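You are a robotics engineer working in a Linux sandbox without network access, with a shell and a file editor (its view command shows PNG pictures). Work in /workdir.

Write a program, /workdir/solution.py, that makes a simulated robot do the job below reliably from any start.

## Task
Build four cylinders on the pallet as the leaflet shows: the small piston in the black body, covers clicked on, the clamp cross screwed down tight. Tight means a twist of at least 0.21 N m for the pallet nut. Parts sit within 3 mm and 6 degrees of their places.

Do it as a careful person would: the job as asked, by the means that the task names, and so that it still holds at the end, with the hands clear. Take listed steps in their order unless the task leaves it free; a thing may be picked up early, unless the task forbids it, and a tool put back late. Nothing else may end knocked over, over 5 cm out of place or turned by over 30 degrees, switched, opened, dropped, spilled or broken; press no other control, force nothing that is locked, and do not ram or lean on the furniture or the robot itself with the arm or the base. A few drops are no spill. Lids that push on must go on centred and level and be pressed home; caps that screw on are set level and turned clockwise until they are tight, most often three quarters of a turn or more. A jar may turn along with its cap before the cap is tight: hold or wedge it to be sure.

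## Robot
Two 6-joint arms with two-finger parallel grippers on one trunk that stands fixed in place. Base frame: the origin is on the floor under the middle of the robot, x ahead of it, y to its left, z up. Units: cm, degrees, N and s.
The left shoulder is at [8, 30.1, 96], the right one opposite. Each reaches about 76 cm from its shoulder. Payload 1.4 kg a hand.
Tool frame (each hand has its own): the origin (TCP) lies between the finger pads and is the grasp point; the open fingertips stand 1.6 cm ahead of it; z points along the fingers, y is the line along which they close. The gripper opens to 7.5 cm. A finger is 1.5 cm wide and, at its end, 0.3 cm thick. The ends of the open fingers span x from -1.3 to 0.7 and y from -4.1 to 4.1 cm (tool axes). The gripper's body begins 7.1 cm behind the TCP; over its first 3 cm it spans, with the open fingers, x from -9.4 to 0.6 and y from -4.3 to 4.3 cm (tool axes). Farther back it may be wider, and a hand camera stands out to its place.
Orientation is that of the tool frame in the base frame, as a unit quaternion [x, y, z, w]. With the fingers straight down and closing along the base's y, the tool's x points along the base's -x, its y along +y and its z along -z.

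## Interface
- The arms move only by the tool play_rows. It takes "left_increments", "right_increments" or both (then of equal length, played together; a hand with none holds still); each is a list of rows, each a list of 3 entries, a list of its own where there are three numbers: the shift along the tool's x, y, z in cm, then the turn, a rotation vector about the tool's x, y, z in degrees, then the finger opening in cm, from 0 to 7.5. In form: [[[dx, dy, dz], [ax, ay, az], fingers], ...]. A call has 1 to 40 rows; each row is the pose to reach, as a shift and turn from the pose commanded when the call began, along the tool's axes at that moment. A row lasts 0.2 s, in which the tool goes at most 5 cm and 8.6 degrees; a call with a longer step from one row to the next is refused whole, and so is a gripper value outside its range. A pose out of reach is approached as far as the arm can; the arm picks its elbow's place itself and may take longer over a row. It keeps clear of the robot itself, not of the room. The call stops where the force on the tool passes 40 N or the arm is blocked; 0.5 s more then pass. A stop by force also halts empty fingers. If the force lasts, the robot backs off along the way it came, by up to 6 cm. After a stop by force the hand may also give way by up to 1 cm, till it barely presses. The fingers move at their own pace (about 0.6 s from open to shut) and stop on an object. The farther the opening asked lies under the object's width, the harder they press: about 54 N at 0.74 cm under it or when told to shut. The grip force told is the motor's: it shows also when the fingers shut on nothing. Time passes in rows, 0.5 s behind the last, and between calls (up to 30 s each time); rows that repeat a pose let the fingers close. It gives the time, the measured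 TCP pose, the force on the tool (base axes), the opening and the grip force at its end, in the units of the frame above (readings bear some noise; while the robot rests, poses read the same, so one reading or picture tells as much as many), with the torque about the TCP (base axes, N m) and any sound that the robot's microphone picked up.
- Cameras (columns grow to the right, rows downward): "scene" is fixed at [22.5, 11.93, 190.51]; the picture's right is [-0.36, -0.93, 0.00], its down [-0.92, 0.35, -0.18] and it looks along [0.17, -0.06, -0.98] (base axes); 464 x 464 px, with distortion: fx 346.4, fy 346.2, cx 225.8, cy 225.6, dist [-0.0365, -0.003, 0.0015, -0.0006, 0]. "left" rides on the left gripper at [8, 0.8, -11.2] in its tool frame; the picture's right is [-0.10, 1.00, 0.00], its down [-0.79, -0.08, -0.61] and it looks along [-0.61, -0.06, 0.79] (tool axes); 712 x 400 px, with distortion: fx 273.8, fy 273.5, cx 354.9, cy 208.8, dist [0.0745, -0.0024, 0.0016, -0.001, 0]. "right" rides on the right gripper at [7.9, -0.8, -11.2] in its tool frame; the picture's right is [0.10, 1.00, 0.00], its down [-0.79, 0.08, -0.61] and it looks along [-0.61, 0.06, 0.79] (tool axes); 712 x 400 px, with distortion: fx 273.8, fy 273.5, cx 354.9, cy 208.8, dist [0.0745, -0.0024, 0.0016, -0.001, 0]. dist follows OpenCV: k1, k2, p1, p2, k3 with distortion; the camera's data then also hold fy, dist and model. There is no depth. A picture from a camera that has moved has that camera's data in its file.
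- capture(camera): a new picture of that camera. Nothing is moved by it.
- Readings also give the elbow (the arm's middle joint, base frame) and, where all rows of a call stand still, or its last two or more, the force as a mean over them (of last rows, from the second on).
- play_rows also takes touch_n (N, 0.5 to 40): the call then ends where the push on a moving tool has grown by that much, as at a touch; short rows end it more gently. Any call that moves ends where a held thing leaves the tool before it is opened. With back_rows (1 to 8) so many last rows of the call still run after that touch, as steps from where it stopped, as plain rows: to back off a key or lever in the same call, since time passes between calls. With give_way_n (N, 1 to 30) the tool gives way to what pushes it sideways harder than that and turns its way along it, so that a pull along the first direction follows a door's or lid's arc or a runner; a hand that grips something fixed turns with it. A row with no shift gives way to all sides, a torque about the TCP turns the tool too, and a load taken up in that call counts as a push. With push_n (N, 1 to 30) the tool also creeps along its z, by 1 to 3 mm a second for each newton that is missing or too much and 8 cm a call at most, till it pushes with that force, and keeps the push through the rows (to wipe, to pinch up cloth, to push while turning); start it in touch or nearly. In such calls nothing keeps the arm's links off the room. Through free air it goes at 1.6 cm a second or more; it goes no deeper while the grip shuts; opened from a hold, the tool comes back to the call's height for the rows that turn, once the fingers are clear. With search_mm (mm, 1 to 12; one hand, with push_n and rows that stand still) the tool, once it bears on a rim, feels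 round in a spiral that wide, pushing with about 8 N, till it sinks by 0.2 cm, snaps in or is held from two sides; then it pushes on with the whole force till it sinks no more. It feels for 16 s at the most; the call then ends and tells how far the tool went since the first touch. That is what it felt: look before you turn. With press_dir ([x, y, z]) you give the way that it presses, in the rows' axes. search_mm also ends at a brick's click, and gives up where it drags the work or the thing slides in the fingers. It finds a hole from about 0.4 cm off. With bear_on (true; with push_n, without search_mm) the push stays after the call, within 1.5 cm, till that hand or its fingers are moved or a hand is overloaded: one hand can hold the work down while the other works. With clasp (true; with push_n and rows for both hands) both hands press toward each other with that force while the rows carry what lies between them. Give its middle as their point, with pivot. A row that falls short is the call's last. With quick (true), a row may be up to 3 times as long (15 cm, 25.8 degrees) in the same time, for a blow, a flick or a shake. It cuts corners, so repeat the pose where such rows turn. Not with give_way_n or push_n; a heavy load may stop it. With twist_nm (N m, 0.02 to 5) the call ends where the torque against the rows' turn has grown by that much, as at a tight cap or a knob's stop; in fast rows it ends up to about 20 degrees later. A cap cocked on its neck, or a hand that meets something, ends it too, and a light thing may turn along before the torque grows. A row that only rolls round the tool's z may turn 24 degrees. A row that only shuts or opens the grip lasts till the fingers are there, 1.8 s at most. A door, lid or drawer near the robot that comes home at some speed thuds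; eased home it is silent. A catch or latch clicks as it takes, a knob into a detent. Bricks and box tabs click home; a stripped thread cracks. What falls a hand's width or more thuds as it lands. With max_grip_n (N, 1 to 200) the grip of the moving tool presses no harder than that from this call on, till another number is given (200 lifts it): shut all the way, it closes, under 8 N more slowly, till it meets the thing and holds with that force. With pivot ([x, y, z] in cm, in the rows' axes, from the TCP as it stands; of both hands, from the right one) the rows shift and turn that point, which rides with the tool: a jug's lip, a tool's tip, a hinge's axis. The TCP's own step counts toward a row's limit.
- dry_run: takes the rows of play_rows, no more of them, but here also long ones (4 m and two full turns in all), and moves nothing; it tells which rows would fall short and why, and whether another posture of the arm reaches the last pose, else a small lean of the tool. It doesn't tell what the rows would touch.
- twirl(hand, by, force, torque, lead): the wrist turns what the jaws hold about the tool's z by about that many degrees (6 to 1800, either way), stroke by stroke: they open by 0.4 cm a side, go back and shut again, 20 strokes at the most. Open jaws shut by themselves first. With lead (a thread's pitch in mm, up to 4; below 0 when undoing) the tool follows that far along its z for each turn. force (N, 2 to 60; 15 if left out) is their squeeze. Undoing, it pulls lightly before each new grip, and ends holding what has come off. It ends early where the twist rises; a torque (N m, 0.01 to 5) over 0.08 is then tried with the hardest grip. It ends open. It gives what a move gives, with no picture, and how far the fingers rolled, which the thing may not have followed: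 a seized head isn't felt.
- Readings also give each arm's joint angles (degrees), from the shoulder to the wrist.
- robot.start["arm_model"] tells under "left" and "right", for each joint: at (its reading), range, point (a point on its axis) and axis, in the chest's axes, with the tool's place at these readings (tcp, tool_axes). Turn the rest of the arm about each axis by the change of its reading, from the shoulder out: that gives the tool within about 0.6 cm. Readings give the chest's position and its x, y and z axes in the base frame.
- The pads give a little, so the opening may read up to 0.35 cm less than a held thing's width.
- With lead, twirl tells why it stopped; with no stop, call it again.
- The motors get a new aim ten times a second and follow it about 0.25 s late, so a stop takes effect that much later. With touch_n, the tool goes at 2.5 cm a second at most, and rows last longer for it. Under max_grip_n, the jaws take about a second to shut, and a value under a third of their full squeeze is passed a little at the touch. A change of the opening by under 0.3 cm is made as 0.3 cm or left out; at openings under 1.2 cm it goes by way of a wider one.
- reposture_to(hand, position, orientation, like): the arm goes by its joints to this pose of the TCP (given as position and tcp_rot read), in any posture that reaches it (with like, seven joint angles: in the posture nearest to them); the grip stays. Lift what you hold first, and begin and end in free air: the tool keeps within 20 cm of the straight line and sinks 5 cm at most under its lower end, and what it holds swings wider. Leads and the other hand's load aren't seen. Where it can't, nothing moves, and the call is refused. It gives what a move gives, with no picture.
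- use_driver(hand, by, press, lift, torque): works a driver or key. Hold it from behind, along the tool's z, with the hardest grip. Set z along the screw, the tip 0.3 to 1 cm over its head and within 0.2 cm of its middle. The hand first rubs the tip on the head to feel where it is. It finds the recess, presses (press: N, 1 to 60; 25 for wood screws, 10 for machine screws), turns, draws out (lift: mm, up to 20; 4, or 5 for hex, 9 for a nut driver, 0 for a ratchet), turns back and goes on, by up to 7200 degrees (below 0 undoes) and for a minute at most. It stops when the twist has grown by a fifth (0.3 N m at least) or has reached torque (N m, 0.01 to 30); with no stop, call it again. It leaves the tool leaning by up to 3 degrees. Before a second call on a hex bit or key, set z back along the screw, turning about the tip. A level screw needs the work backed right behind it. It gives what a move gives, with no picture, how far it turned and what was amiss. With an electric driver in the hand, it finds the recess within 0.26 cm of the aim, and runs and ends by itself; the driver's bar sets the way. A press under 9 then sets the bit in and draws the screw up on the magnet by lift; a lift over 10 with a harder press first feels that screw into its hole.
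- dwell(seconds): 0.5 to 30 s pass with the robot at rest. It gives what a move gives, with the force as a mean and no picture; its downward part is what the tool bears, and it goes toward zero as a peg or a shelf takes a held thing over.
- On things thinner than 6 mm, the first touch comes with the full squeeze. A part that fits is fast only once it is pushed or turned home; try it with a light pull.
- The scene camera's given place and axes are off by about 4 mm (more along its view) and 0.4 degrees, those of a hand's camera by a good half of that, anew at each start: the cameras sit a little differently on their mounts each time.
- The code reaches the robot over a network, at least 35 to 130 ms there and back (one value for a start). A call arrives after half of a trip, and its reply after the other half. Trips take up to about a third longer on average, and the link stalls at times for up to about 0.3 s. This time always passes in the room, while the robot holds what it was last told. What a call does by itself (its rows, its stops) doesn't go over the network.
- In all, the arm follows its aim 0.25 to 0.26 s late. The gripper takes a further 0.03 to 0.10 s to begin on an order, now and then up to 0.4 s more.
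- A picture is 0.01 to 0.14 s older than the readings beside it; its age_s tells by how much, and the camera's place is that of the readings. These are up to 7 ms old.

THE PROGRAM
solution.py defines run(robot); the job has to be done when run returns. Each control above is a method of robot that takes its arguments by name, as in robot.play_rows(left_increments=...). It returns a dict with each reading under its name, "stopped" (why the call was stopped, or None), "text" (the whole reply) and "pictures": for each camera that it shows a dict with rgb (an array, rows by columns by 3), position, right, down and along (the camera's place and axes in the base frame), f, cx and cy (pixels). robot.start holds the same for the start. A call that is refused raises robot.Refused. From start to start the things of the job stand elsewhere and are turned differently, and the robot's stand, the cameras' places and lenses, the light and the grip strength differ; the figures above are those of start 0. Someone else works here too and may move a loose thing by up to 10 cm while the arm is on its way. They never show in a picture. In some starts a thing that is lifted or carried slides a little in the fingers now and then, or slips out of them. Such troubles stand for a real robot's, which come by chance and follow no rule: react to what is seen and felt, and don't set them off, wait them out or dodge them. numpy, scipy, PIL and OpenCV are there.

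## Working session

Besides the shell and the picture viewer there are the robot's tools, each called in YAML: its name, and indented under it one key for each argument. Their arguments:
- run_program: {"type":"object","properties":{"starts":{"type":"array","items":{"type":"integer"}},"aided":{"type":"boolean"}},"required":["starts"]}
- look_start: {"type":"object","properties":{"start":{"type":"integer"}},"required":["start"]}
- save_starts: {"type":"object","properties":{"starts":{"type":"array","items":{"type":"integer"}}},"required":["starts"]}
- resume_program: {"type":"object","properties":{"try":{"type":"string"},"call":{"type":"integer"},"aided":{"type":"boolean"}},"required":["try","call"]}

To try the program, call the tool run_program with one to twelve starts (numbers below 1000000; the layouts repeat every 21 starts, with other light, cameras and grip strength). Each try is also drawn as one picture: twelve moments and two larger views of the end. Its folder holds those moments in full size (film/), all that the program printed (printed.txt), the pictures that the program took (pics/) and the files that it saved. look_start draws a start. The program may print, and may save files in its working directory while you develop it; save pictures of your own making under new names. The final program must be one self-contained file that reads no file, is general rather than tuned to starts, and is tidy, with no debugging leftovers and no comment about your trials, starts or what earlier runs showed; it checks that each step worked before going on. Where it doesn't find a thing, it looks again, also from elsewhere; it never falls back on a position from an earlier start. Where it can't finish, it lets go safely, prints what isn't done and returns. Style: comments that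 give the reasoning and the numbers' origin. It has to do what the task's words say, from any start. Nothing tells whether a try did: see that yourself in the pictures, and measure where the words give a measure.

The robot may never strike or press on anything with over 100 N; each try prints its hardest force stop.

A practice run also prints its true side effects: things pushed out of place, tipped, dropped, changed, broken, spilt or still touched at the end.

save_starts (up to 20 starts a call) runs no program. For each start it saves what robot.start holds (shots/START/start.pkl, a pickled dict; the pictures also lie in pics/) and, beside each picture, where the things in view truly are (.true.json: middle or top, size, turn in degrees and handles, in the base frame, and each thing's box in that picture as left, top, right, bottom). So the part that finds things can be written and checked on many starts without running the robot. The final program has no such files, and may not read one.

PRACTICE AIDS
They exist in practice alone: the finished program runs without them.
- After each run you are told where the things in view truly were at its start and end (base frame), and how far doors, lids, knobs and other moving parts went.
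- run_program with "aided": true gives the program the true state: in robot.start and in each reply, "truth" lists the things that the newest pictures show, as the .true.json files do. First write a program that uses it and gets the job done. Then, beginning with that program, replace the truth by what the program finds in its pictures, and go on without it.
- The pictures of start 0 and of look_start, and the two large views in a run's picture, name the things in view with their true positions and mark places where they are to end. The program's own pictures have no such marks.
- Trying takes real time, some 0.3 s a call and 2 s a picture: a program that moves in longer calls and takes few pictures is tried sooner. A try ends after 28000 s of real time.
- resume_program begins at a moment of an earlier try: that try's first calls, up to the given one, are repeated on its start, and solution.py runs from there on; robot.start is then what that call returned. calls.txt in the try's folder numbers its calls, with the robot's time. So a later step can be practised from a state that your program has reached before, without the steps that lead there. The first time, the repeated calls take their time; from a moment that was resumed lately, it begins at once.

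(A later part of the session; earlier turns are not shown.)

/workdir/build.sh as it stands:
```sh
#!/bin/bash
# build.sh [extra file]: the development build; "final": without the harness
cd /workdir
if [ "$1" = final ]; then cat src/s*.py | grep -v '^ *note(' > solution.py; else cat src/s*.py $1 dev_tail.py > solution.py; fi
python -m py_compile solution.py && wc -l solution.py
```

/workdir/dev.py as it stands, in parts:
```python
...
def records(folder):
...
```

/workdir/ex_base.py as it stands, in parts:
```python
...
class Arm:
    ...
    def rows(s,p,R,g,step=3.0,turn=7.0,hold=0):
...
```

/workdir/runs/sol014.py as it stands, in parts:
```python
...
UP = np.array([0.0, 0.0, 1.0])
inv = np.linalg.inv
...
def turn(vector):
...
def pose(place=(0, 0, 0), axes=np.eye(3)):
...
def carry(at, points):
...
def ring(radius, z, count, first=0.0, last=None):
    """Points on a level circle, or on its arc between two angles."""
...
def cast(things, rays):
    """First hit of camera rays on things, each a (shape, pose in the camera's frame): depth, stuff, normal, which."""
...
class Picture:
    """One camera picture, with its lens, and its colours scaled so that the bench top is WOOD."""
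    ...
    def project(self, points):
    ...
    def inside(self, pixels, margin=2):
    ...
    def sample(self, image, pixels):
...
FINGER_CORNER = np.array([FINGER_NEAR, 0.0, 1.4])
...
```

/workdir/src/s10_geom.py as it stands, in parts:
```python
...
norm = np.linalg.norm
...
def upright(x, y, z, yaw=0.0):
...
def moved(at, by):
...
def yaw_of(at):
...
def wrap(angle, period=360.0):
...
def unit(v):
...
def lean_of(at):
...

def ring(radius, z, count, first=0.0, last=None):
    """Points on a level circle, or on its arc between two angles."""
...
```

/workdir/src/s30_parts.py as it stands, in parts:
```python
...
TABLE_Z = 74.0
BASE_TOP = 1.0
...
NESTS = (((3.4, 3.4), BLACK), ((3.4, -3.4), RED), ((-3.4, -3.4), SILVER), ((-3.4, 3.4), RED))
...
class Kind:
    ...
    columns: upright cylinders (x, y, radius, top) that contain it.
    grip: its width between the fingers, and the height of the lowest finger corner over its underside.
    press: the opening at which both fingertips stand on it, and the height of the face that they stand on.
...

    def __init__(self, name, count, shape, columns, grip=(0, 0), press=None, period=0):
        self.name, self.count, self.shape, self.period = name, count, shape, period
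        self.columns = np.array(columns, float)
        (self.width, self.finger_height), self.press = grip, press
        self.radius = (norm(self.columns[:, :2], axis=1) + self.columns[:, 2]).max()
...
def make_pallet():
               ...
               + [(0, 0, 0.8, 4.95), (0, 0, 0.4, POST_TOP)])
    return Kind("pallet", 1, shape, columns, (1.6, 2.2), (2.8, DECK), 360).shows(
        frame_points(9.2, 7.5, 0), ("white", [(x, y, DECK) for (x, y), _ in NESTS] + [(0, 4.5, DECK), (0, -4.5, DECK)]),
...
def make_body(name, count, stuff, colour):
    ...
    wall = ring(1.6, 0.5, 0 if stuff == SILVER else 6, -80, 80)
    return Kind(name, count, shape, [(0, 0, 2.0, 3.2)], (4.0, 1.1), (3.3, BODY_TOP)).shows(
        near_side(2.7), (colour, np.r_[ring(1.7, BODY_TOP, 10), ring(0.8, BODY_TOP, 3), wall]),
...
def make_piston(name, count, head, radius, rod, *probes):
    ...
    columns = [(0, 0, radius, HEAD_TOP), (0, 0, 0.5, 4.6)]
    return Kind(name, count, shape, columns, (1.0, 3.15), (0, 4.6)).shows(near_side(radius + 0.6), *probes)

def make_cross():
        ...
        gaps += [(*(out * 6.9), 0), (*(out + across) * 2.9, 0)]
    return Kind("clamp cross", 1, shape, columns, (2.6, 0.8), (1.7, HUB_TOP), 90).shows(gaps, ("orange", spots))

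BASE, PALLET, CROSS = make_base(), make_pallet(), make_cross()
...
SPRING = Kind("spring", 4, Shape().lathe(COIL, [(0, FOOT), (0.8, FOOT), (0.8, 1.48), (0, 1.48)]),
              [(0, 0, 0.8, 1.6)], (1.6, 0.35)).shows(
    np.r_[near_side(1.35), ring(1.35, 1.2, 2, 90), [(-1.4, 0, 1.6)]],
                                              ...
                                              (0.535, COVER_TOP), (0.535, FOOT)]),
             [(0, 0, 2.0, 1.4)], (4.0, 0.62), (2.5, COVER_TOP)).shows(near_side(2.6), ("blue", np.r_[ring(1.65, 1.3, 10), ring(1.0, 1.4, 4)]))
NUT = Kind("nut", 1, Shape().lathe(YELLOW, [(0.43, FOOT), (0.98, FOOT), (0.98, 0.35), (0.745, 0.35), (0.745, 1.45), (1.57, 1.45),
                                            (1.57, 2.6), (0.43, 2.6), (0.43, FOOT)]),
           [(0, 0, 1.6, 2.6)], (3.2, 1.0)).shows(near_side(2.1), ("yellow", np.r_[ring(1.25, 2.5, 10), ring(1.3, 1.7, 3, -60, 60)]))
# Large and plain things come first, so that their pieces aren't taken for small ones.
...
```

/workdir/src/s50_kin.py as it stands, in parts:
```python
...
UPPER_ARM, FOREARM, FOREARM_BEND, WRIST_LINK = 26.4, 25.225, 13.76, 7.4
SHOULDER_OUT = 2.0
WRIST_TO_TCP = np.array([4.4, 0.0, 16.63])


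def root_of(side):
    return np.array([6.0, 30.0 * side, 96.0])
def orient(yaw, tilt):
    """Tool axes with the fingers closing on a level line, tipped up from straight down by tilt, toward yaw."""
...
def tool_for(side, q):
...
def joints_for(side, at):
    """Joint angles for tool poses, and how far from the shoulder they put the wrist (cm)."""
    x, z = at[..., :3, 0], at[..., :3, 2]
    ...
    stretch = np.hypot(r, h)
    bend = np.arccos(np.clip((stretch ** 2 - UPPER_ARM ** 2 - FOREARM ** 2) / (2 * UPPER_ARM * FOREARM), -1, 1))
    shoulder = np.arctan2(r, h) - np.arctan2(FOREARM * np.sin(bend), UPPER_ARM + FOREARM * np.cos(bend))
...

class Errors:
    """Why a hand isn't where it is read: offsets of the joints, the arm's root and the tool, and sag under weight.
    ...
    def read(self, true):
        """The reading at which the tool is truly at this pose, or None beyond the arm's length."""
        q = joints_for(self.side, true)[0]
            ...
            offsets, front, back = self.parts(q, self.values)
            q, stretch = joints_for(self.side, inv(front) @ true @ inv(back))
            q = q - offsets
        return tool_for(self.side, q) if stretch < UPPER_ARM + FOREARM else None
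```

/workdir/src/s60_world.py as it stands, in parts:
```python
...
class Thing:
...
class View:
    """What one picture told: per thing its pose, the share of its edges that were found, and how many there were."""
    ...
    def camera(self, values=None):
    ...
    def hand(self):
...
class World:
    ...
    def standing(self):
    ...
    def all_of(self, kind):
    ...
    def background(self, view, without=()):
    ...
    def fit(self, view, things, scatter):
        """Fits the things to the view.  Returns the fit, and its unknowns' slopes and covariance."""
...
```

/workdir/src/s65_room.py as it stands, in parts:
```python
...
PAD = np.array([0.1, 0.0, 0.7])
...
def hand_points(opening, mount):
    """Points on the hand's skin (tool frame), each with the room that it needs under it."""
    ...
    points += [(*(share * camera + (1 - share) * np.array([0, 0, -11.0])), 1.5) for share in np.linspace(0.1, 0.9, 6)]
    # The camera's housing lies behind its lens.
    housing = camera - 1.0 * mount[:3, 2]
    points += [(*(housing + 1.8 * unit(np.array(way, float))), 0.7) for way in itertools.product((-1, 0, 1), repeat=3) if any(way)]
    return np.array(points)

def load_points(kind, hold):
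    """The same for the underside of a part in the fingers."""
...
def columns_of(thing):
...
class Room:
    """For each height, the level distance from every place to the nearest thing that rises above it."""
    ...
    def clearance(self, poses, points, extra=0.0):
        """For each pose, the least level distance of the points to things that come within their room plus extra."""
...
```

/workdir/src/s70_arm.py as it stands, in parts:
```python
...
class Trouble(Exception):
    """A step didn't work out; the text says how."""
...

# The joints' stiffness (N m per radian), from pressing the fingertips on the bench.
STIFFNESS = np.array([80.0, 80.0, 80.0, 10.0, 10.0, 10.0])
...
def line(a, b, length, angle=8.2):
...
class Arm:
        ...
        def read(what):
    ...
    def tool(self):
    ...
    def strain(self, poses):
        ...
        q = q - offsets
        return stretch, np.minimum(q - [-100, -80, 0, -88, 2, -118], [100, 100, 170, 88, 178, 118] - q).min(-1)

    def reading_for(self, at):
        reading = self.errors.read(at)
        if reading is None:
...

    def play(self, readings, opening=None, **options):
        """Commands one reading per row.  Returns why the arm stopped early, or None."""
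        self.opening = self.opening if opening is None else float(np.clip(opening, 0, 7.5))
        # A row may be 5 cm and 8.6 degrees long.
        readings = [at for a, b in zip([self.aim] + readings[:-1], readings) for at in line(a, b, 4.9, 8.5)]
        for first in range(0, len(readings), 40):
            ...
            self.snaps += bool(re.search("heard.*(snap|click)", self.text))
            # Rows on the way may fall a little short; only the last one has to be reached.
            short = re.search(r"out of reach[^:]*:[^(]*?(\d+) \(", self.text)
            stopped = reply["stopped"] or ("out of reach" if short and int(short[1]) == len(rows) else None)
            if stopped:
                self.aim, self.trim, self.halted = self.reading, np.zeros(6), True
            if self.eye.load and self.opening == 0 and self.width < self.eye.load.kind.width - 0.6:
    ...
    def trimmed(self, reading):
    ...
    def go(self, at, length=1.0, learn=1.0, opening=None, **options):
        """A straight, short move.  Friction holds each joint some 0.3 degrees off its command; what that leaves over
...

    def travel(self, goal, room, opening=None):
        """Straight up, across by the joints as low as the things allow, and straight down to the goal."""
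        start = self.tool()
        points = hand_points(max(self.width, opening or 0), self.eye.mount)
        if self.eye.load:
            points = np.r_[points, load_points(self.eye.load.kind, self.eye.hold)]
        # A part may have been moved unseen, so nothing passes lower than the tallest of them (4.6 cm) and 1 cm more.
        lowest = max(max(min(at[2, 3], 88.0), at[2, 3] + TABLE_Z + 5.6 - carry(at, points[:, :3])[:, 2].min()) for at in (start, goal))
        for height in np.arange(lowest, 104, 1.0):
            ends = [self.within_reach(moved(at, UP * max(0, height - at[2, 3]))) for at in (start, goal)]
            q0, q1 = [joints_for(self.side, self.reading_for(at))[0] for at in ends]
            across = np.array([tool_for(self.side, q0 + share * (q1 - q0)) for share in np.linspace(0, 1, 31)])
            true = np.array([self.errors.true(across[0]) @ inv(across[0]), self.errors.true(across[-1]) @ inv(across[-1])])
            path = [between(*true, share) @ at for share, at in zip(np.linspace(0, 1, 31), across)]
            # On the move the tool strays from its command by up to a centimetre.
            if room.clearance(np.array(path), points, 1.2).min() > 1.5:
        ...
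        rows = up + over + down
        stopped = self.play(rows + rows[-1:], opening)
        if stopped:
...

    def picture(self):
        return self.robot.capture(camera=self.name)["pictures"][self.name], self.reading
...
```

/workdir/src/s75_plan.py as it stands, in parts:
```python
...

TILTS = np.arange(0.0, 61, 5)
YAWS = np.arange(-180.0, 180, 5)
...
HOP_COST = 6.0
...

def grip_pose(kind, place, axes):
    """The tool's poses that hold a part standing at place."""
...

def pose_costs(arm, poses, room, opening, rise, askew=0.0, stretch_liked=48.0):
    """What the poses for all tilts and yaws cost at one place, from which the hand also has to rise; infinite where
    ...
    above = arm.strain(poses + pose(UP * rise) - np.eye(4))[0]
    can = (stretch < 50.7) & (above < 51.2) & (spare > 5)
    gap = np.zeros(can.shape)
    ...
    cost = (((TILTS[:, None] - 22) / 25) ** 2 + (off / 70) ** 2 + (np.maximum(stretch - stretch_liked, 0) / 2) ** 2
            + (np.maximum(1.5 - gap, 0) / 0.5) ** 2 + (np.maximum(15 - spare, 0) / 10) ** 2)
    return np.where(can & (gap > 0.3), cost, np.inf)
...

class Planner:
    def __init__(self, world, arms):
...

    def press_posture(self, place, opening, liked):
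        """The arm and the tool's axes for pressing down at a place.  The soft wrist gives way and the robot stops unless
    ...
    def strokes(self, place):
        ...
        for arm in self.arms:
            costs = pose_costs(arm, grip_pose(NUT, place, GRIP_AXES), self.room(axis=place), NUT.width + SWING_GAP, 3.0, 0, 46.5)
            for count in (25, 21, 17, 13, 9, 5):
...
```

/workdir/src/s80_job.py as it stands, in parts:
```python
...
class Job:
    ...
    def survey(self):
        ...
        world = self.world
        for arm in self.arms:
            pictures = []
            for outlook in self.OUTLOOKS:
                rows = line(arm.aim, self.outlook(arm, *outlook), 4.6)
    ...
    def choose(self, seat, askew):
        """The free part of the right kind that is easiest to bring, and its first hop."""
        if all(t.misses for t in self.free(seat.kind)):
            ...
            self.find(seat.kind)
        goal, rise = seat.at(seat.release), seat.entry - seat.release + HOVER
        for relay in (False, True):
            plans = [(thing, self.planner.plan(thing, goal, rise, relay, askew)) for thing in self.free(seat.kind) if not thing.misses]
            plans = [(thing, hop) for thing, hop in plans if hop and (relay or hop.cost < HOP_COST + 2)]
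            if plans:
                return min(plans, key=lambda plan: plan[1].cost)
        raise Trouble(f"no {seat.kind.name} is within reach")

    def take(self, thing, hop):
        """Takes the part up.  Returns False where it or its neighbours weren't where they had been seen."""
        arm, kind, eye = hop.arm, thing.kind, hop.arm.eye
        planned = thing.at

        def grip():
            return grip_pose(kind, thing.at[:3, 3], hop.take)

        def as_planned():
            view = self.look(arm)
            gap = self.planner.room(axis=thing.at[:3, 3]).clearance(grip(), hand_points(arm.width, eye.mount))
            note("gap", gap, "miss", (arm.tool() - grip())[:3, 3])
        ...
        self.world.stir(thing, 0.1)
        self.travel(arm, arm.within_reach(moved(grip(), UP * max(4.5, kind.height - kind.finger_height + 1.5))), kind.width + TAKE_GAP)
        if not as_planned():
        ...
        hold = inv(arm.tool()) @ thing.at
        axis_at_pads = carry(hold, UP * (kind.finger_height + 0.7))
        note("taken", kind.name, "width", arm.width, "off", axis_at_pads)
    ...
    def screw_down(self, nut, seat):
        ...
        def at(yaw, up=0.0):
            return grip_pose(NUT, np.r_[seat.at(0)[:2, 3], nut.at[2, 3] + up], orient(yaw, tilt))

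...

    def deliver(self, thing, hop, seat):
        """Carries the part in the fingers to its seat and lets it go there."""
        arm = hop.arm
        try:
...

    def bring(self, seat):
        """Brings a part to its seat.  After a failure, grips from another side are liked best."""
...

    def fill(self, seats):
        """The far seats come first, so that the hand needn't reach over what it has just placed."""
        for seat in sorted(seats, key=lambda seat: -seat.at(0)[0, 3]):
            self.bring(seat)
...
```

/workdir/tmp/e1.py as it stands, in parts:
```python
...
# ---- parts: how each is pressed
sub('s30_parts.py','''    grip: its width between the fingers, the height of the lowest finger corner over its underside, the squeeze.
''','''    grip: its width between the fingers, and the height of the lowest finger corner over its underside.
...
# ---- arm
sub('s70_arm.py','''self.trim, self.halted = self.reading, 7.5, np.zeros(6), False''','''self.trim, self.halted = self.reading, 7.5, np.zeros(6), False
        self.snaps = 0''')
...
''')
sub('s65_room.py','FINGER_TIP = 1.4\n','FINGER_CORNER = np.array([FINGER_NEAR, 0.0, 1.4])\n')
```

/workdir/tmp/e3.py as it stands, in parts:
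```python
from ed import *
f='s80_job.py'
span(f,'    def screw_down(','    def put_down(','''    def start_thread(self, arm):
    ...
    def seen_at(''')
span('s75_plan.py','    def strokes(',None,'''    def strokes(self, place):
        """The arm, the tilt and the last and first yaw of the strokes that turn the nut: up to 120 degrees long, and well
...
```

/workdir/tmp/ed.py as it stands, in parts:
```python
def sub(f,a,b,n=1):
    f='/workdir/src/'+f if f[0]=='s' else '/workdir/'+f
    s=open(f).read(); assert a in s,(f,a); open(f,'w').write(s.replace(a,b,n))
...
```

View /workdir/tmp/a.png

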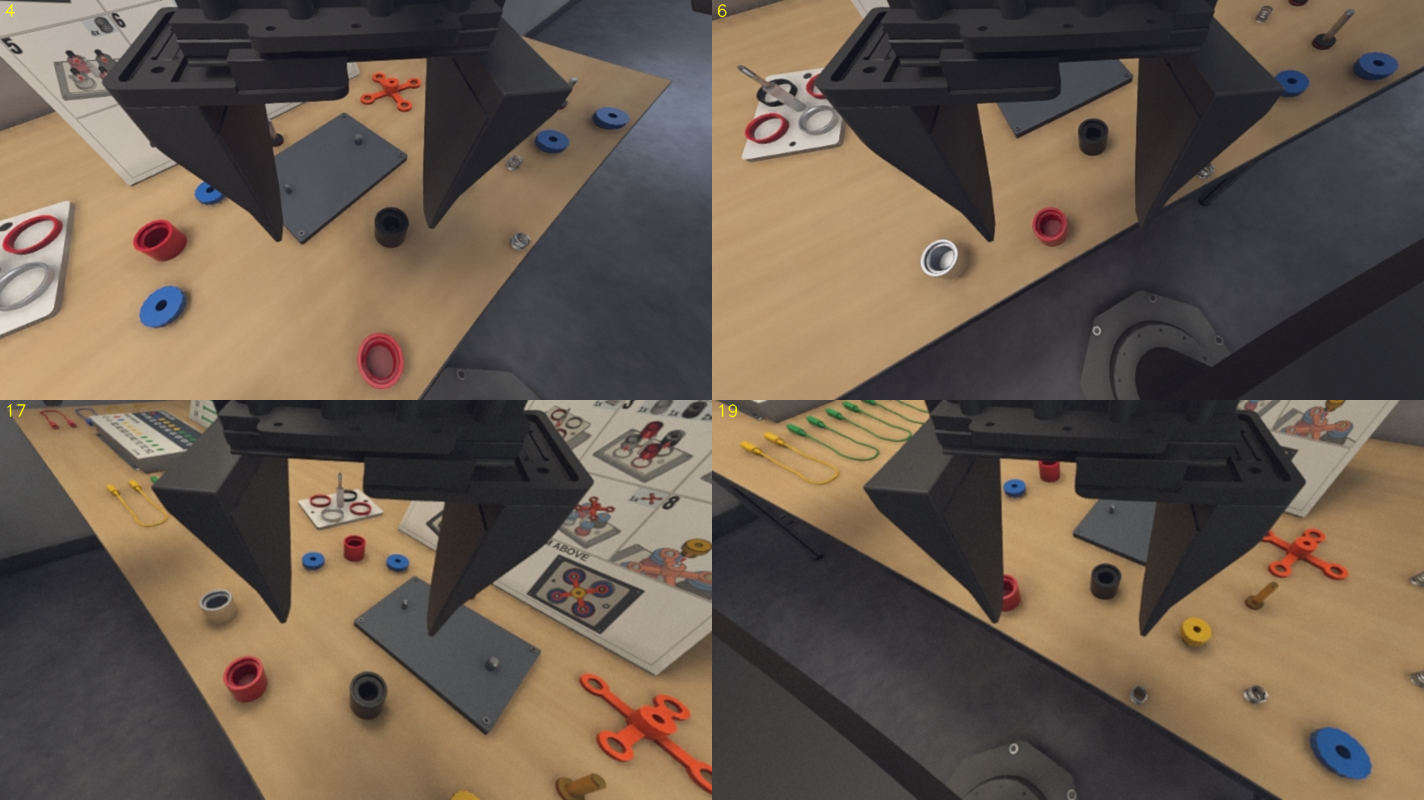

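```bash
cd /workdir/tmp; cat > e5.py <<'E'
from ed import *
sub('s50_kin.py','''WRIST_TO_TCP = np.array([4.4, 0.0, 16.63])
''','''WRIST_TO_TCP = np.array([4.4, 0.0, 16.63])
# The joints' ranges, less a degree.
JOINT_LOW, JOINT_HIGH = np.array([-100, -80, 3, -87, 3, -117]), np.array([100, 100, 170, 87, 177, 117])
''')
sub('s50_kin.py','''    """Joint angles for tool poses, and how far from the shoulder they put the wrist (cm)."""''','''    """Joint angles for tool poses, and how far from the shoulder they put the wrist (cm).  Toward a pose out of reach
    the elbow stays 4 degrees short of straight."""''')
sub('s50_kin.py',"/ (2 * UPPER_ARM * FOREARM), -1, 1))","/ (2 * UPPER_ARM * FOREARM), -1, 0.9976))")
sub('s50_kin.py','''class Errors:''','''def within_ranges(side, at):
    """The pose, or one near it that the arm can take."""
    q, stretch = joints_for(side, at)
    return at if stretch < 51.59 and (JOINT_LOW <= q).all() and (q <= JOINT_HIGH).all() else tool_for(side, q.clip(JOINT_LOW, JOINT_HIGH))


class Errors:''')
sub('s70_arm.py',"np.minimum(q - [-100, -80, 0, -88, 2, -118], [100, 100, 170, 88, 178, 118] - q).min(-1)","np.minimum(q - JOINT_LOW, JOINT_HIGH - q).min(-1)")
sub('s70_arm.py','''        # A row may be 5 cm and 8.6 degrees long.
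''','''        readings = [within_ranges(self.side, at) for at in readings]
        # A row may be 5 cm and 8.6 degrees long.
''')
span('s70_arm.py','''            # Rows on the way may fall''','''            if stopped:
                self.aim,''','''            # A row that falls short ends the call too.
            stopped = reply["stopped"] or (OUT_OF_REACH if OUT_OF_REACH in self.text else None)
''')
sub('s70_arm.py','''# The joints' stiffness''','''OUT_OF_REACH = "out of reach"
# The joints' stiffness''')
sub('s70_arm.py','''    def travel(self, goal, room, opening=None):
        """Straight up, across by the joints as low as the things allow, and straight down to the goal."""
        start''','''    def travel(self, goal, room, opening=None):
        """A long move through free air.  Where a row falls short, the rest of the way is planned anew."""
        for _ in range(3):
            stopped = self.play(self.route(goal, room, opening), opening)
            if stopped != OUT_OF_REACH:
                break
        if stopped:
            raise Trouble(f"the {self.name} hand was stopped on its way: {stopped}")
        if self.halted:
            self.aim, self.halted = self.reading, False
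        self.trim = np.r_[(self.aim - self.reading)[:3, 3], np.zeros(3)]

    def route(self, goal, room, opening):
        """Straight up, across by the joints as low as the things allow, and straight down to the goal."""
        start''')
span('s70_arm.py','''        stopped = self.play(rows + rows[-1:], opening)''','''    def picture(self)''','''        return rows + rows[-1:]

''')
sub('s80_job.py','''        for arm in self.arms:
            pictures = []
''','''        # The hands start high above the bench, but one may be in the other's way.
        for arm in self.arms:
            arm.play(line(arm.aim, self.outlook(arm, *self.PARK), 4.6))
        for arm in self.arms:
            pictures = []
''')
E
python e5.py; cat > ex_cam.py <<'E'
def run(robot):
    job = Job(robot); job.survey(); arm = job.arms[1]; w = job.world
    place = np.array([70., -38, 74])
    for tilt, roll in ((70, 0), (64, 0), (76, 0), (70, 20), (70, -20)):
        axes = orient(-8, tilt) @ turn([0, 0, roll])
        lens = (axes @ arm.eye.mount[:3, 3])[2]
        def at(h): return pose(place + UP * (h - lens), axes)
        job.travel(arm, at(5.0), 3.0); job.look(arm); arm.go(at(3.5), .5); job.look(arm)
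        for h in np.arange(3.0, -0.3, -0.3):
            st = arm.play([arm.trimmed(arm.reading_for(at(h)))] * 3)
            t = arm.tool(); cam = t @ arm.eye.mount
            note('CAM', tilt, roll, 'aim %.2f lens %.2f tip %.2f' % (h, cam[2, 3] - 74, carry(t, FINGER_CORNER)[2] - 74), arm.force, st)
            if st or cam[2, 3] - 74 - h > 0.9 or carry(t, FINGER_CORNER)[2] - 74 < 0.6: break
        if tilt == 70 and roll == 0:
            job.look(arm)
        arm.rise(4)
E
cd ..; ./build.sh tmp/ex_cam.py; cat tmp/dump.log
```

```text
2067 solution.py
```

run_program:
  starts: [5]
  aided: true

```text
start 5: the program ran to its end; ended at 128 s after 97 calls; force stops 0; side effects: none; picture: runs/015_start5/film.png
truly, at the start (base frame, cm): cylinder pallet middle [62.8, 30.2, 78.0], turned -93.0 degrees; cylinder body middle [43.0, 9.0, 75.6], turned -168.0 degrees; large piston middle [80.3, -23.0, 76.3], turned 167.0 degrees; return spring middle [51.4, -11.7, 74.8], turned 166.0 degrees; cylinder body middle [44.0, 41.7, 75.6], turned 100.0 degrees; small piston middle [41.5, -33.7, 76.3], turned -50.0 degrees; return spring middle [49.6, -38.1, 74.8], turned -84.0 degrees; cylinder body middle [49.0, 31.3, 75.6], turned -161.0 degrees; large piston middle [49.1, -32.0, 76.3], turned -17.0 degrees; return spring middle [37.4, 16.5, 74.8], turned -87.0 degrees; cylinder body middle [42.7, 49.7, 75.6], turned 81.0 degrees; large piston middle [36.8, -19.8, 76.3], turned -5.0 degrees; return spring middle [59.5, -30.0, 74.8], turned 145.0 degrees; clamp cross middle [63.8, -15.3, 75.1], turned 96.0 degrees; cylinder cover middle [43.1, 18.9, 74.7], turned -4.0 degrees; cylinder cover middle [34.8, 21.3, 74.7], turned 10.0 degrees
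truly, at the end (base frame, cm): cylinder pallet middle [62.8, 30.2, 78.0], turned -93.0 degrees; cylinder body middle [43.0, 9.0, 75.6], turned -168.0 degrees; large piston middle [80.3, -23.0, 76.3], turned 167.0 degrees; cylinder body middle [44.0, 41.7, 75.6], turned 100.0 degrees; small piston middle [41.5, -33.7, 76.3], turned -50.0 degrees; return spring middle [49.6, -38.1, 74.8], turned -84.0 degrees; cylinder body middle [49.0, 31.3, 75.6], turned -161.0 degrees; large piston middle [49.1, -32.0, 76.3], turned -17.0 degrees; cylinder body middle [42.7, 49.7, 75.6], turned 81.0 degrees; large piston middle [36.8, -19.8, 76.3], turned -5.0 degrees; return spring middle [59.5, -30.0, 74.8], turned 145.0 degrees; clamp cross middle [63.8, -15.3, 75.1], turned 96.0 degrees; cylinder cover middle [43.1, 18.9, 74.7], turned -4.0 degrees; cylinder cover middle [34.8, 21.3, 74.7], turned 10.0 degrees; cylinder cover middle [40.9, 2.9, 74.7], turned 90.0 degrees; cylinder cover middle [34.9, -3.7, 74.7], turned -63.0 degrees
real 143 cpu 13
```

```bash
cd /workdir; grep -E "CAM|out of reach|counts|Trace|Error" runs/015_start5/log.txt | cut -c1-200; grep "new" runs/015_start5/log.txt | grep -o "'large piston', array([^)]*)"; cat tmp/dump.log
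```

```text
[28 37] counts []
[33 48] CAM 70 0 aim 3.00 lens 2.76 tip 5.10 [-1.2  0.4  0.3] None
[34 50] CAM 70 0 aim 2.70 lens 2.61 tip 4.92 [-1.5 -0.8  0.7] None
[35 51] CAM 70 0 aim 2.40 lens 2.32 tip 4.63 [-0.4  0.8  1.1] None
[36 52] CAM 70 0 aim 2.10 lens 2.07 tip 4.44 [-0.7 -0.4  0.8] None
[37 54] CAM 70 0 aim 1.80 lens 1.80 tip 4.17 [-2.3 -0.2 -0.7] None
[38 55] CAM 70 0 aim 1.50 lens 1.80 tip 4.17 [-2.6 -0.3  3.7] None
[39 56] CAM 70 0 aim 1.20 lens 1.79 tip 4.20 [-1.9  1.   3.9] None
[40 57] CAM 70 0 aim 0.90 lens 1.77 tip 4.25 [-3.3  0.8  3.9] None
[41 58] CAM 70 0 aim 0.60 lens 1.76 tip 4.24 [-4.2  0.5  6.1] None
[48 66] CAM 64 0 aim 3.00 lens 3.10 tip 4.04 [ 0.4 -0.2 -0.1] None
[49 67] CAM 64 0 aim 2.70 lens 2.68 tip 3.56 [-1.1 -0.1  0.9] None
[50 68] CAM 64 0 aim 2.40 lens 2.52 tip 3.39 [-0.7  0.6  0.3] None
[51 69] CAM 64 0 aim 2.10 lens 2.21 tip 3.09 [0.2 0.1 1. ] None
[52 71] CAM 64 0 aim 1.80 lens 2.11 tip 3.06 [-0.2 -0.7 -0.1] None
[53 72] CAM 64 0 aim 1.50 lens 1.68 tip 2.55 [-0.7 -0.6  0. ] None
[54 73] CAM 64 0 aim 1.20 lens 1.58 tip 2.45 [-2.7  0.9  2.1] None
[55 74] CAM 64 0 aim 0.90 lens 1.58 tip 2.45 [-3.8  0.5  2.8] None
[56 76] CAM 64 0 aim 0.60 lens 1.61 tip 2.49 [-2.6  0.9  4.3] None
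[62 83] CAM 76 0 aim 3.00 lens 3.22 tip 7.14 [-0.3  0.2 -0.2] None
[63 84] CAM 76 0 aim 2.70 lens 2.95 tip 6.92 [ 0.6 -0.3  0. ] None
[64 86] CAM 76 0 aim 2.40 lens 2.53 tip 6.43 [-0.4  0.3  0.5] None
[65 87] CAM 76 0 aim 2.10 lens 2.16 tip 6.03 [-0.8  0.9 -0.2] None
[66 88] CAM 76 0 aim 1.80 lens 2.02 tip 5.95 [-1.7 -0.5  1.4] None
[67 89] CAM 76 0 aim 1.50 lens 1.94 tip 5.91 [-2.4  0.3  1.4] None
[68 90] CAM 76 0 aim 1.20 lens 1.92 tip 5.92 [-3.2 -0.2  3.3] None
[69 92] CAM 76 0 aim 0.90 lens 1.89 tip 5.96 [-4.   0.8  4.5] None
[75 99] CAM 70 20 aim 3.00 lens 2.70 tip 4.90 [-0.8  0.   0.2] None
[76 100] CAM 70 20 aim 2.70 lens 2.51 tip 4.73 [-0.9  0.1 -0.1] None
[77 102] CAM 70 20 aim 2.40 lens 2.42 tip 4.74 [-0.2  0.1  0.4] None
[78 103] CAM 70 20 aim 2.10 lens 1.81 tip 4.01 [-1.4  0.5  0.2] None
[79 104] CAM 70 20 aim 1.80 lens 1.70 tip 3.96 [-1.2  0.1  0.4] None
[80 106] CAM 70 20 aim 1.50 lens 1.70 tip 4.01 [-3.  -1.   2.3] None
[81 107] CAM 70 20 aim 1.20 lens 1.69 tip 4.06 [-2.8  0.4  4.5] None
[82 108] CAM 70 20 aim 0.90 lens 1.67 tip 4.04 [-3.8 -0.2  5.5] None
[83 109] CAM 70 20 aim 0.60 lens 1.68 tip 4.13 [-4.5  0.5  6.2] None
[89 117] CAM 70 -20 aim 3.00 lens 3.02 tip 4.71 [-2.3  0.5 -0.2] None
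[90 119] CAM 70 -20 aim 2.70 lens 2.69 tip 4.40 [-0.1  0.1  0.3] None
[91 120] CAM 70 -20 aim 2.40 lens 2.46 tip 4.20 [-0.9  0.3  1. ] None
[92 121] CAM 70 -20 aim 2.10 lens 2.22 tip 3.94 [ 0.7 -0.7  0.7] None
[93 122] CAM 70 -20 aim 1.80 lens 1.86 tip 3.60 [-1.5 -0.5  0.3] None
[94 124] CAM 70 -20 aim 1.50 lens 1.91 tip 3.77 [-0.5  0.   0.1] None
[95 125] CAM 70 -20 aim 1.20 lens 1.86 tip 3.72 [-3.6  0.   3.6] None
[96 126] CAM 70 -20 aim 0.90 lens 1.88 tip 3.73 [-2.8  0.4  3.6] None
'large piston', array([ 37.38, -19.7 ])
'large piston', array([ 80.54, -22.22])
'large piston', array([ 49.57, -32.01])
done
real 104 cpu 166
014_start1 175
done
real 107 cpu 169
014_start2 167
done
real 119 cpu 182
014_start6 177
```

```bash
cd /workdir/tmp; cat dump.log | grep 014; cat > b1.py <<'E'
from ds import *
import collections
for run in sys.argv[1:]:
    L=looks(run); R=dev.records('/workdir/runs/'+run); st=collections.defaultdict(list)
    caps=[i for i,r in enumerate(R) if r[0]=='capture']
    for k,l in enumerate(L[:60]):
        n=caps[k]
        s={**l['after'],'doubt':l['before']['doubt']}
        w=world({**s,'doubt':np.eye(300)}); eye=w.eyes[l['eye']]
        v=View(Picture(pic(R[n]),eye.gain),eye,l['read']); cam=v.camera(); tc=inv(cam)
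        for i,t in enumerate(w.things):
            if t.kind.name in('black body','silver body') and not t.placed and t is not eye.load and l['shares'].get(i,(0,0))[1]>10:
                a=np.degrees(np.arctan2(*(cam-t.at)[1::-1,3]))
                res=[]
                for pts in (np.r_[ring(1.98,1.2,7,a-55,a+55),ring(1.98,2.4,7,a-55,a+55)],ring(1.8,3.18,16)):
                    P=carry(tc,pts+t.at[:3,3]); uv=v.picture.project(P)
                    d=cast(v.background(v) if 0 else w.background(v)+v.hand(),P/P[:,2:])[0]; ok=v.picture.inside(uv)&(d>P[:,2]-.3)
                    res.append(np.median(v.picture.sample(v.picture.rgb,uv[ok][:,None])[:,0].sum(1))/386 if ok.sum()>4 else np.nan)
                st[t.kind.name,int(t.at[0,3]/4),int(t.at[1,3]/4)].append(res+[l['shares'][i][0]])
    for k,v in st.items():
        v=np.array(v); print(run,k,len(v),'wall',np.nanpercentile(v[:,0],[0,50,100]),'top',np.nanpercentile(v[:,1],[0,50,100]),'share',np.percentile(v[:,2],[0,25,50]))
E
python b1.py 012_start{0,3,4,7} 014_start{1,2,6,8,9,10} 2>&1 | grep -v Warn | cut -c1-170
```

```text
014_start1 175
014_start2 167
014_start6 177
Traceback (most recent call last):
  File "/workdir/tmp/b1.py", line 10, in <module>
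    v=View(Picture(pic(R[n]),eye.gain),eye,l['read']); cam=v.camera(); tc=inv(cam)
                                           ~^^^^^^^^
KeyError: 'read'
```

```bash
cd /workdir/tmp; sed -i "s/v=View(Picture(pic(R\[n\]),eye.gain),eye,l\['read'\])/v=View(Picture(pic(R[n]),eye.gain),eye,l.get('read',Picture(pic(R[n])).read@inv(eye.given_mount)))/" b1.py; python b1.py 012_start{0,3,4,7} 014_start{1,2,6} 2>&1 | grep -v Warn | grep -v "return " | cut -c1-170
```

```text
012_start0 ('black body', 15, 6) 13 wall [0.21 0.26 0.33] top [0.21 0.35 0.4 ] share [0.87 0.95 0.98]
012_start0 ('silver body', 7, 14) 2 wall [0.58 0.58 0.58] top [0.53 0.53 0.53] share [0.73 0.74 0.75]
012_start3 ('black body', 7, -3) 18 wall [0.24 0.26 0.47] top [0.35 0.73 0.87] share [0.76 0.81 0.87]
012_start3 ('silver body', 8, -8) 9 wall [0.63 1.1  1.18] top [0.72 1.31 1.34] share [0.24 0.39 0.42]
012_start3 ('silver body', 8, 3) 10 wall [0.56 0.73 0.77] top [0.72 1.06 1.2 ] share [0.72 0.74 0.76]
012_start3 ('silver body', 16, -2) 1 wall [0.94 0.94 0.94] top [0.8 0.8 0.8] share [0.37 0.37 0.37]
012_start4 ('silver body', 11, 9) 7 wall [0.54 0.65 0.71] top [0.58 0.8  0.88] share [0.59 0.74 0.83]
012_start4 ('black body', 9, 11) 3 wall [0.18 0.2  0.32] top [0.2  0.2  0.45] share [0.9  0.93 0.96]
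012_start7 ('black body', 8, 0) 9 wall [0.23 0.31 0.42] top [0.2  0.36 0.61] share [0.87 0.97 0.98]
012_start7 ('silver body', 10, 8) 9 wall [0.45 0.76 0.79] top [0.51 0.79 0.98] share [0.37 0.39 0.57]
014_start1 ('black body', 11, 5) 11 wall [0.21 0.24 0.29] top [0.35 0.47 0.69] share [0.86 0.88 0.94]
014_start1 ('silver body', 15, 9) 14 wall [0.64 0.77 0.87] top [0.62 0.83 1.02] share [0.35 0.5  0.63]
014_start2 ('black body', 12, 3) 9 wall [0.2  0.27 0.3 ] top [0.26 0.4  0.6 ] share [0.94 0.96 0.96]
014_start2 ('silver body', 10, 7) 14 wall [0.51 0.77 1.26] top [0.58 0.79 1.02] share [0.18 0.67 0.83]
014_start6 ('black body', 17, 5) 14 wall [0.22 0.25 0.29] top [0.33 0.36 0.61] share [0.82 0.94 0.97]
014_start6 ('silver body', 12, 7) 11 wall [0.62 0.66 0.72] top [0.64 0.76 0.99] share [0.44 0.5  0.75]
```

```bash
cd /workdir/tmp; cat > e6.py <<'E'
from ed import *
# ---- kinematics: nearest reading instead of none
sub('s50_kin.py','''        """The reading at which the tool is truly at this pose, or None beyond the arm's length."""''','''        """The reading at which the tool is truly at this pose, or as near to it as the arm's length allows."""''')
sub('s50_kin.py','''            q, stretch = joints_for(self.side, inv(front) @ true @ inv(back))
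            q = q - offsets
        return tool_for(self.side, q) if stretch < UPPER_ARM + FOREARM else None
''','''            q = joints_for(self.side, inv(front) @ true @ inv(back))[0] - offsets
        return tool_for(self.side, q)
''')
span('s70_arm.py','''    def reading_for(self, at):''','''    def play(''','')
for f in ('s70_arm.py','s80_job.py'):
    s=open('/workdir/src/'+f).read().replace('.reading_for(','.errors.read('); open('/workdir/src/'+f,'w').write(s)
# ---- camera housing
span('s65_room.py','''    # The camera's housing lies''','''    return np.array(points)''','''    # The camera's housing lies behind its lens; its size was felt by lowering it onto the bench.
    points += [(*spot, 0.5) for spot in carry(mount, list(itertools.product((-1.4, 0, 1.4), (-0.7, 1.2), (-2.3, -1.1, 0.2))))]
''')
# ---- grips
sub('s30_parts.py','''    grip: its width between the fingers, and the height of the lowest finger corner over its underside.''','''    grip: its width between the fingers, and the usual and the greatest height of the lowest finger corner over its underside.''')
sub('s30_parts.py','grip=(0, 0), press','grip=(0, 0, 0), press')
sub('s30_parts.py','(self.width, self.finger_height), self.press = grip, press','(self.width, *self.finger_heights), self.press = grip, press')
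sub('s30_parts.py','(1.6, 2.2), (2.8','(1.6, 2.2, 3.8), (2.8')
sub('s30_parts.py','(4.0, 1.1), (3.3','(4.0, 1.1, 2.2), (3.3')
sub('s30_parts.py','(1.0, 3.15), (0','(1.0, 3.15, 3.55), (0')
sub('s30_parts.py','(2.6, 0.8), (1.7','(2.6, 0.8, 1.3), (1.7')
sub('s30_parts.py','(1.6, 0.35))','(1.6, 0.35, 0.6))')
sub('s30_parts.py','(4.0, 0.62), (2.5','(4.0, 0.62, 0.62), (2.5')
sub('s30_parts.py','(3.2, 1.0))','(3.2, 1.0, 1.6))')
sub('s75_plan.py','TILTS = np.arange(0.0, 61, 5)','TILTS = np.r_[np.arange(0.0, 50, 5), np.arange(50, 69, 2)]')
span('s75_plan.py','def grip_pose(','def pose_costs(','''class Grip:
    """How far a part lies between the fingers.  At depth 0 they hold it firmly.  What is too far away for that is
    pinched near its top by the very tips, at depths down to -3, with the arm nearly straight."""

    def __init__(self, kind, depth=0):
        self.height, self.point = kind.finger_heights[depth < 0], PAD - UP * 0.35 * depth
        self.stretch, self.cost = min(50.7 - 0.5 * depth, 51.5), -8.0 * depth

    def pose(self, at, axes):
        """The tool's poses that hold a part at this pose; the axes are those for a part that stands upright."""
        return pose(at[:3, 3], leaning(at)) @ tip_pose(UP * self.height, axes, self.point)


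class Hop:
    """One carrying of a part: the arm, its grip, the tool's axes where it takes the part, and the part's pose at the end."""

    def __init__(self, cost, thing, arm, grip, axes, goal, last):
        self.cost, self.thing, self.arm, self.grip, self.axes, self.goal, self.last = cost, thing, arm, grip, axes, goal, last


def cheapest(hops):
    return min((hop for hop in hops if hop and np.isfinite(hop.cost)), key=lambda hop: hop.cost, default=None)


''')
sub('s10_geom.py','''def ring(radius''','''def leaning(at):
    """The turn that takes the vertical straight to the pose's z."""
    return turn(unit(np.cross(UP, at[:3, 2])) * lean_of(at))


def ring(radius''')
sub('s75_plan.py','askew=0.0, stretch_liked=48.0):','askew=0.0, stretch_liked=48.0, stretch_most=50.7):')
sub('s75_plan.py','can = (stretch < 50.7) & (above < 51.2) & (spare > 5)','can = (stretch < stretch_most) & (above < stretch_most + 0.5) & (spare > 4)')
sub('s75_plan.py','np.maximum(15 - spare, 0)','np.maximum(14 - spare, 0)')
span('s75_plan.py','class Planner:','    def press_posture(','''def free_turns(kind, needed):
    """For each turn as in join: nothing where it is the needed one, and else an infinite cost."""
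    return np.where(abs(wrap(YAWS + 180 - needed, kind.period)) <= 2.5, 0, np.inf) if kind.period else np.zeros(len(YAWS))


class Planner:
    def __init__(self, world, arms):
        self.world, self.arms = world, arms

    def room(self, without=(), axis=None):
        """The room between the standing things.  What stands on the given axis belongs between the fingers."""
        columns = np.concatenate([columns_of(t) for t in self.world.standing() if t not in without])
        return Room(columns if axis is None else columns[norm(columns[:, :2] - axis[:2], axis=1) > 0.4])

    def room_round(self, thing, without=()):
        """The room for the hand that takes the thing."""
        own = columns_of(thing)[norm(thing.kind.columns[:, :2], axis=1) > 0.4]
        return Room(np.concatenate([own] + [columns_of(t) for t in self.world.standing() if t is not thing and t not in without]))

    def final_room(self):
        """The room beside the finished work."""
        base = self.world.all_of(BASE)[0]
        stacks = carry(base.at, [(x, y, 6.8) for (x, y), _ in NESTS])
        return Room(np.r_[columns_of(base), columns_of(Thing(PALLET, moved(base.at, UP * BASE_TOP), None)), np.c_[stacks, [2.0] * 4]])

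    def costs(self, kind, at, room, gap=TAKE_GAP, rise=4.5, askew=0, depth=0):
        """For each arm, what its grips on a part at this pose cost."""
        grip = Grip(kind, depth)
        poses = grip.pose(at, GRIP_AXES)
        return {arm: pose_costs(arm, poses, room, kind.width + gap, rise, askew, stretch_most=grip.stretch) for arm in self.arms}

    def least_cost(self, kind, at, room, depth=0):
        return min(costs.min() for costs in self.costs(kind, at, room, depth=depth).values())

    def spots(self, thing, room, liked, apart=5.0, count=6):
        """A few free places on the bench near the liked one, each with the cost of the turns (as in join): infinite where
        the thing doesn't fit."""
        world, kind = self.world, thing.kind
        # What the thing covers now is bench too.
        covered = [norm(world.cells - c[:2], axis=-1) < c[3] + 2.0 for c in columns_of(thing)]
        bare = cv2.morphologyEx((world.bare | np.any(covered, 0)).astype(np.uint8), cv2.MORPH_CLOSE, np.ones((3, 3)))
        inside = cv2.distanceTransform(np.pad(bare, 1), cv2.DIST_L2, 5)[1:-1, 1:-1]
        places = world.cells[inside > (6.5 if kind is PALLET else kind.radius + 1.5)]
        points = load_points(kind, np.eye(4)) + [0, 0, 0.05, 0]
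        yaws = yaw_of(thing.at) + YAWS + 180 if kind.period else np.zeros(1)
        places = places[np.argsort(norm(places - liked, axis=1))]
        found = []
        while len(places) and len(found) < count:
            poses = np.array([upright(*places[0], TABLE_Z, yaw) for yaw in yaws])
            cells = np.rint(np.array([carry(at, points[:, :3])[:, :2] for at in poses]) - world.cells[0, 0]).astype(int)
            cells = cells.clip(0, np.array(bare.shape) - 1)
            fits = (room.clearance(poses, points) > (1.0 if kind.period else 2.2)) & bare[cells[..., 0], cells[..., 1]].all(1)
            if fits.any():
                found.append((pose(poses[0, :3, 3]), np.where(np.broadcast_to(fits, YAWS.shape), 0, np.inf)))
            places = places[norm(places - places[0], axis=1) > (apart if fits.any() else 1.5)]
        return found

    def hop(self, thing, takes, leaves, rest, goal, last=False, depth=0):
        """The cheapest hop to the goal's place, where rest is the cost from each turn on."""
        hops, grip = [], Grip(thing.kind, depth)
        for arm in self.arms:
            cost, tilt, yaw = join(takes[arm], leaves[arm])
            k = (cost + rest).argmin()
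            hops.append(Hop((cost + rest)[k] + grip.cost, thing, arm, grip, GRIP_AXES[tilt[k], yaw[k]],
                            upright(*goal[:3, 3], yaw_of(leaning(thing.at).T @ thing.at[:3, :3]) + YAWS[k] + 180), last))
        return cheapest(hops)

    def plan(self, thing, goal, rise, relay, askew):
        """The first hop of the cheapest way to bring the thing to its goal pose, or None."""
        kind, count = thing.kind, len(YAWS)
        right_turn = free_turns(kind, yaw_of(goal) - yaw_of(thing.at))
        takes = self.costs(kind, thing.at, self.room_round(thing), askew=askew)
        leaves = self.costs(kind, goal, self.room([thing], goal[:3, 3]), LEAVE_GAP, rise, askew)
        hops = [self.hop(thing, takes, leaves, right_turn, goal, True)]
        if relay and not (hops[0] and hops[0].cost < HOP_COST + 2):
            room = self.room([thing])
            # The nearer the middle between the arms, the more grips there are; the pallet mostly needs room to turn.
            spots = self.spots(thing, room, [44.0, 30.0] if kind is PALLET else [38.0, np.clip(thing.at[1, 3], -8, 8)])
            grips = [self.costs(kind, at, room, askew=askew) for at, _ in spots]
            later = (np.arange(count)[:, None] + np.arange(count)) % count

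            def onward(a, b, rest):
                """The cost from each turn at a, by one more hop to b, where rest is the cost from each turn on."""
                return HOP_COST + (np.min([join(a[arm], b[arm])[0] for arm in self.arms], 0) + rest[later]).min(1)

            rests = [fits + onward(a, leaves, right_turn) for a, (_, fits) in zip(grips, spots)]
            for _ in range(2 if kind.period else 1):
                rests = [fits + np.min([rest] + [onward(a, b, r) for b, r in zip(grips, rests)], 0)
                         for a, (_, fits), rest in zip(grips, spots, rests)]
            hops += [self.hop(thing, takes, grip, rest, at) for (at, _), grip, rest in zip(spots, grips, rests)]
        return cheapest(hops)

    def aside(self, thing, keep_off=None):
        """A hop, by whatever grip, to a place on the bench from which the thing can be taken at any time, or None.
        With keep_off, that place is out of the way of a hand that takes this other thing."""
        kind, here, room, final = thing.kind, self.room_round(thing), self.room([thing]), self.final_room()
        root = min((root_of(arm.side)[:2] for arm in self.arms), key=lambda root: norm(thing.at[:2, 3] - root))
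        out = thing.at[:2, 3] - root
        spots = [(at, fits + self.least_cost(kind, at, final)) for at, fits in self.spots(thing, room, root + unit(out) * min(norm(out), 54), 4.0, 16)
                 if norm((at - thing.at)[:2, 3]) > 3 and (not keep_off or norm((at - keep_off.at)[:2, 3]) > 20)]
        for depth in range(0, -4, -1):
            takes = self.costs(kind, thing.at, here, depth=depth)
            if any(np.isfinite(costs).any() for costs in takes.values()):
                hop = cheapest(self.hop(thing, takes, self.costs(kind, at, room, depth=depth), rest, at, depth=depth) for at, rest in spots)
                if hop:
                    return hop
        return None

    def make_way(self, thing):
        """A hop that brings the thing nearer, or else one that takes a loose part out of the way to it."""
        hop = self.aside(thing)
        near = sorted((t for t in self.world.standing() if not t.placed and 0 < norm((t.at - thing.at)[:2, 3]) < 20),
                      key=lambda t: -norm((t.at - thing.at)[:2, 3]))
        for depth in range(0, 0 if hop else -4, -1):
            def reached(without):
                return np.isfinite(self.least_cost(thing.kind, thing.at, self.room_round(thing, without), depth))

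            if reached(near):
                for other in list(near):
                    near = near if not reached(set(near) - {other}) else [t for t in near if t is not other]
                return cheapest(self.aside(other, thing) for other in near)
        return hop

''')
sub('s75_plan.py','grip_pose(NUT, place, GRIP_AXES)','Grip(NUT).pose(pose(place), GRIP_AXES)')
# ---- job
span('s80_job.py','''        goal, rise = seat.at(seat.release)''','''        planned = thing.at''','''        goal, rise = seat.at(seat.release), seat.entry - seat.release + HOVER
        things = [thing for thing in self.free(seat.kind) if not thing.misses]
        hop = cheapest(self.planner.plan(thing, goal, rise, False, askew) for thing in things)
        if not (hop and hop.cost < HOP_COST + 2):
            hop = (cheapest(self.planner.plan(thing, goal, rise, True, askew) for thing in things)
                   or cheapest(map(self.planner.make_way, things)))
        if not hop:
            raise Trouble(f"no {seat.kind.name} is within reach")
        return hop

    def take(self, hop):
        """Takes the part up.  Returns False where it or its neighbours weren't where they had been seen."""
        thing, arm, kind, eye = hop.thing, hop.arm, hop.thing.kind, hop.arm.eye
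        note("HOP", thing.kind.name, thing.at[:2, 3], arm.name, "cost %.1f" % hop.cost, "tilt %.0f" % (180 - lean_of(hop.axes)), "yaw %.0f" % (yaw_of(hop.axes) % 360 - 180), "deep %.1f" % hop.grip.point[2], hop.goal[:3, 3], hop.last)
''')
sub('s80_job.py','''        """The free part of the right kind that is easiest to bring, and its first hop."""''','''        """The first hop for the free part of the right kind that is easiest to bring."""''')
sub('s80_job.py','return grip_pose(kind, thing.at[:3, 3], hop.take)','return hop.grip.pose(thing.at, hop.axes)')
sub('s80_job.py','gap = self.planner.room(axis=thing.at[:3, 3]).clearance(grip(), hand_points(arm.width, eye.mount))','gap = self.planner.room_round(thing).clearance(grip(), hand_points(arm.width, eye.mount))')
sub('s80_job.py','kind.height - kind.finger_height + 1.5','kind.height - hop.grip.height + 1.5')
sub('s80_job.py','UP * (kind.finger_height + 0.7))','UP * (hop.grip.height + 0.7))')
sub('s80_job.py','''            return grip_pose(NUT, np.r_[seat.at(0)[:2, 3], nut.at[2, 3] + up], orient(yaw, tilt))''','''            return Grip(NUT).pose(pose((*seat.at(0)[:2, 3], nut.at[2, 3] + up)), orient(yaw, tilt))''')
sub('s80_job.py','''    def deliver(self, thing, hop, seat):
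        """Carries the part in the fingers to its seat and lets it go there."""
        arm = hop.arm''','''    def deliver(self, hop, seat):
        """Carries the part in the fingers to its seat and lets it go there."""
        thing, arm = hop.thing, hop.arm''')
span('s80_job.py','''    def bring(self, seat):''','''    def fill(self''','''    def carry_out(self, hop, seat=None):
        if self.take(hop):
            self.deliver(hop, seat) if hop.last else self.put_down(hop.arm, hop.goal)

    def clear_up(self, origin):
        for busy in self.arms:
            if busy not in self.parked:
                self.recover(busy, origin)

    def bring(self, seat):
        """Brings a part to its seat.  After a failure, grips from another side are liked best."""
        hop, failures, snaps = None, 0, self.snaps()
        for _ in range(16):
            if not (hop and hop.thing.placed):
                hop = self.choose(seat, (0, 30, -30)[failures % 3])
            thing = hop.thing
            try:
                if not thing.placed:
                    self.carry_out(hop, seat)
                if thing.placed and self.seated(self.screw_down(thing, seat) if seat.kind is NUT else hop.arm, thing, seat, snaps):
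                    seat.thing = thing
                    return
            except Trouble as trouble:
                note("FAILURE", trouble)
                failures += 1
                self.clear_up(thing.at)
                if failures == 6:
                    raise
        raise Trouble(f"the {seat.kind.name} doesn't stay in its place")

    def draw_in(self):
        """Brings those parts nearer that the growing work could put out of reach."""
        for _ in range(8):
            room = self.planner.final_room()
            far = [t for t in self.world.standing() if not (t.placed or t.misses or t.kind is PALLET)
                   and self.planner.least_cost(t.kind, t.at, room) > HOP_COST]
            hop = cheapest(map(self.planner.make_way, far))
            if not hop:
                return
            try:
                self.carry_out(hop)
            except Trouble as trouble:
                note("FAILURE", trouble)
                self.clear_up(hop.thing.at)

''')
sub('s80_job.py','''        for seat in sorted(seats''','''        self.draw_in()
        for seat in sorted(seats''')
E
python e6.py; cd ..; ./build.sh; python tmp/lint.py; cat tmp/dump.log | grep 014; sed -n 1,40p tmp/fake.py
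```

```text
2130 solution.py
undefined {'RESUME'}
unused {'resumed', 'load_fit'}
014_start1 175
014_start2 167
014_start6 177
014_start8 161
014_start9 36
014_start10 89
014_start11 166
import sys,os; sys.path.insert(0,'/workdir')
from dev import *
os.makedirs('/workdir/tmp/fake',exist_ok=True); os.chdir('/workdir/tmp/fake')
ns={}; exec(open('/workdir/solution.py').read(),ns)
st=int(sys.argv[1]); P,L=pics2(6,st)
class F:
    replay=True; n=0; t=0; Refused=KeyError; start=L[0][1]; k={'left':0,'right':0}
    def play_rows(s,**kw): s.n+=1; return {**s.start,'stopped':None}
    def capture(s,camera):
        s.n+=1; i=(1,0,2,3,4,5)[s.k[camera]]; s.k[camera]+=1; return {'pictures':{camera:P[camera[0]+str(i)]}}
r=F(); ns['_R'][0]=r; ns['_LOG'][0]=open('log.txt','w'); job=ns['Job'](r); job.survey(); globals().update(ns)
import time
W=job.world; base=W.all_of(BASE)[0]; print(base.at[:2,3],yaw_of(base.at),[(k.name, len(W.all_of(k))) for k in KINDS if len(W.all_of(k)) != k.count],[(t.kind.name,t.misses) for t in W.things if t.misses])
for t in W.things[1:]:
    t0=time.time(); h=job.planner.plan(t,base.at@pose((0,0,1) if t.kind.period else (3.4,3.4,3)),5)
    print(t.kind.name,t.at[:2,3],h and ('%.1f'%h.cost,h.arm.name,'tilt %.0f'%lean_of(-h.take),'yaw %.0f %.0f'%(wrap(yaw_of(h.take)+180),wrap(yaw_of(h.leave)+180)),h.last,h.goal[:2,3]),'%.2f'%(time.time()-t0))
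```

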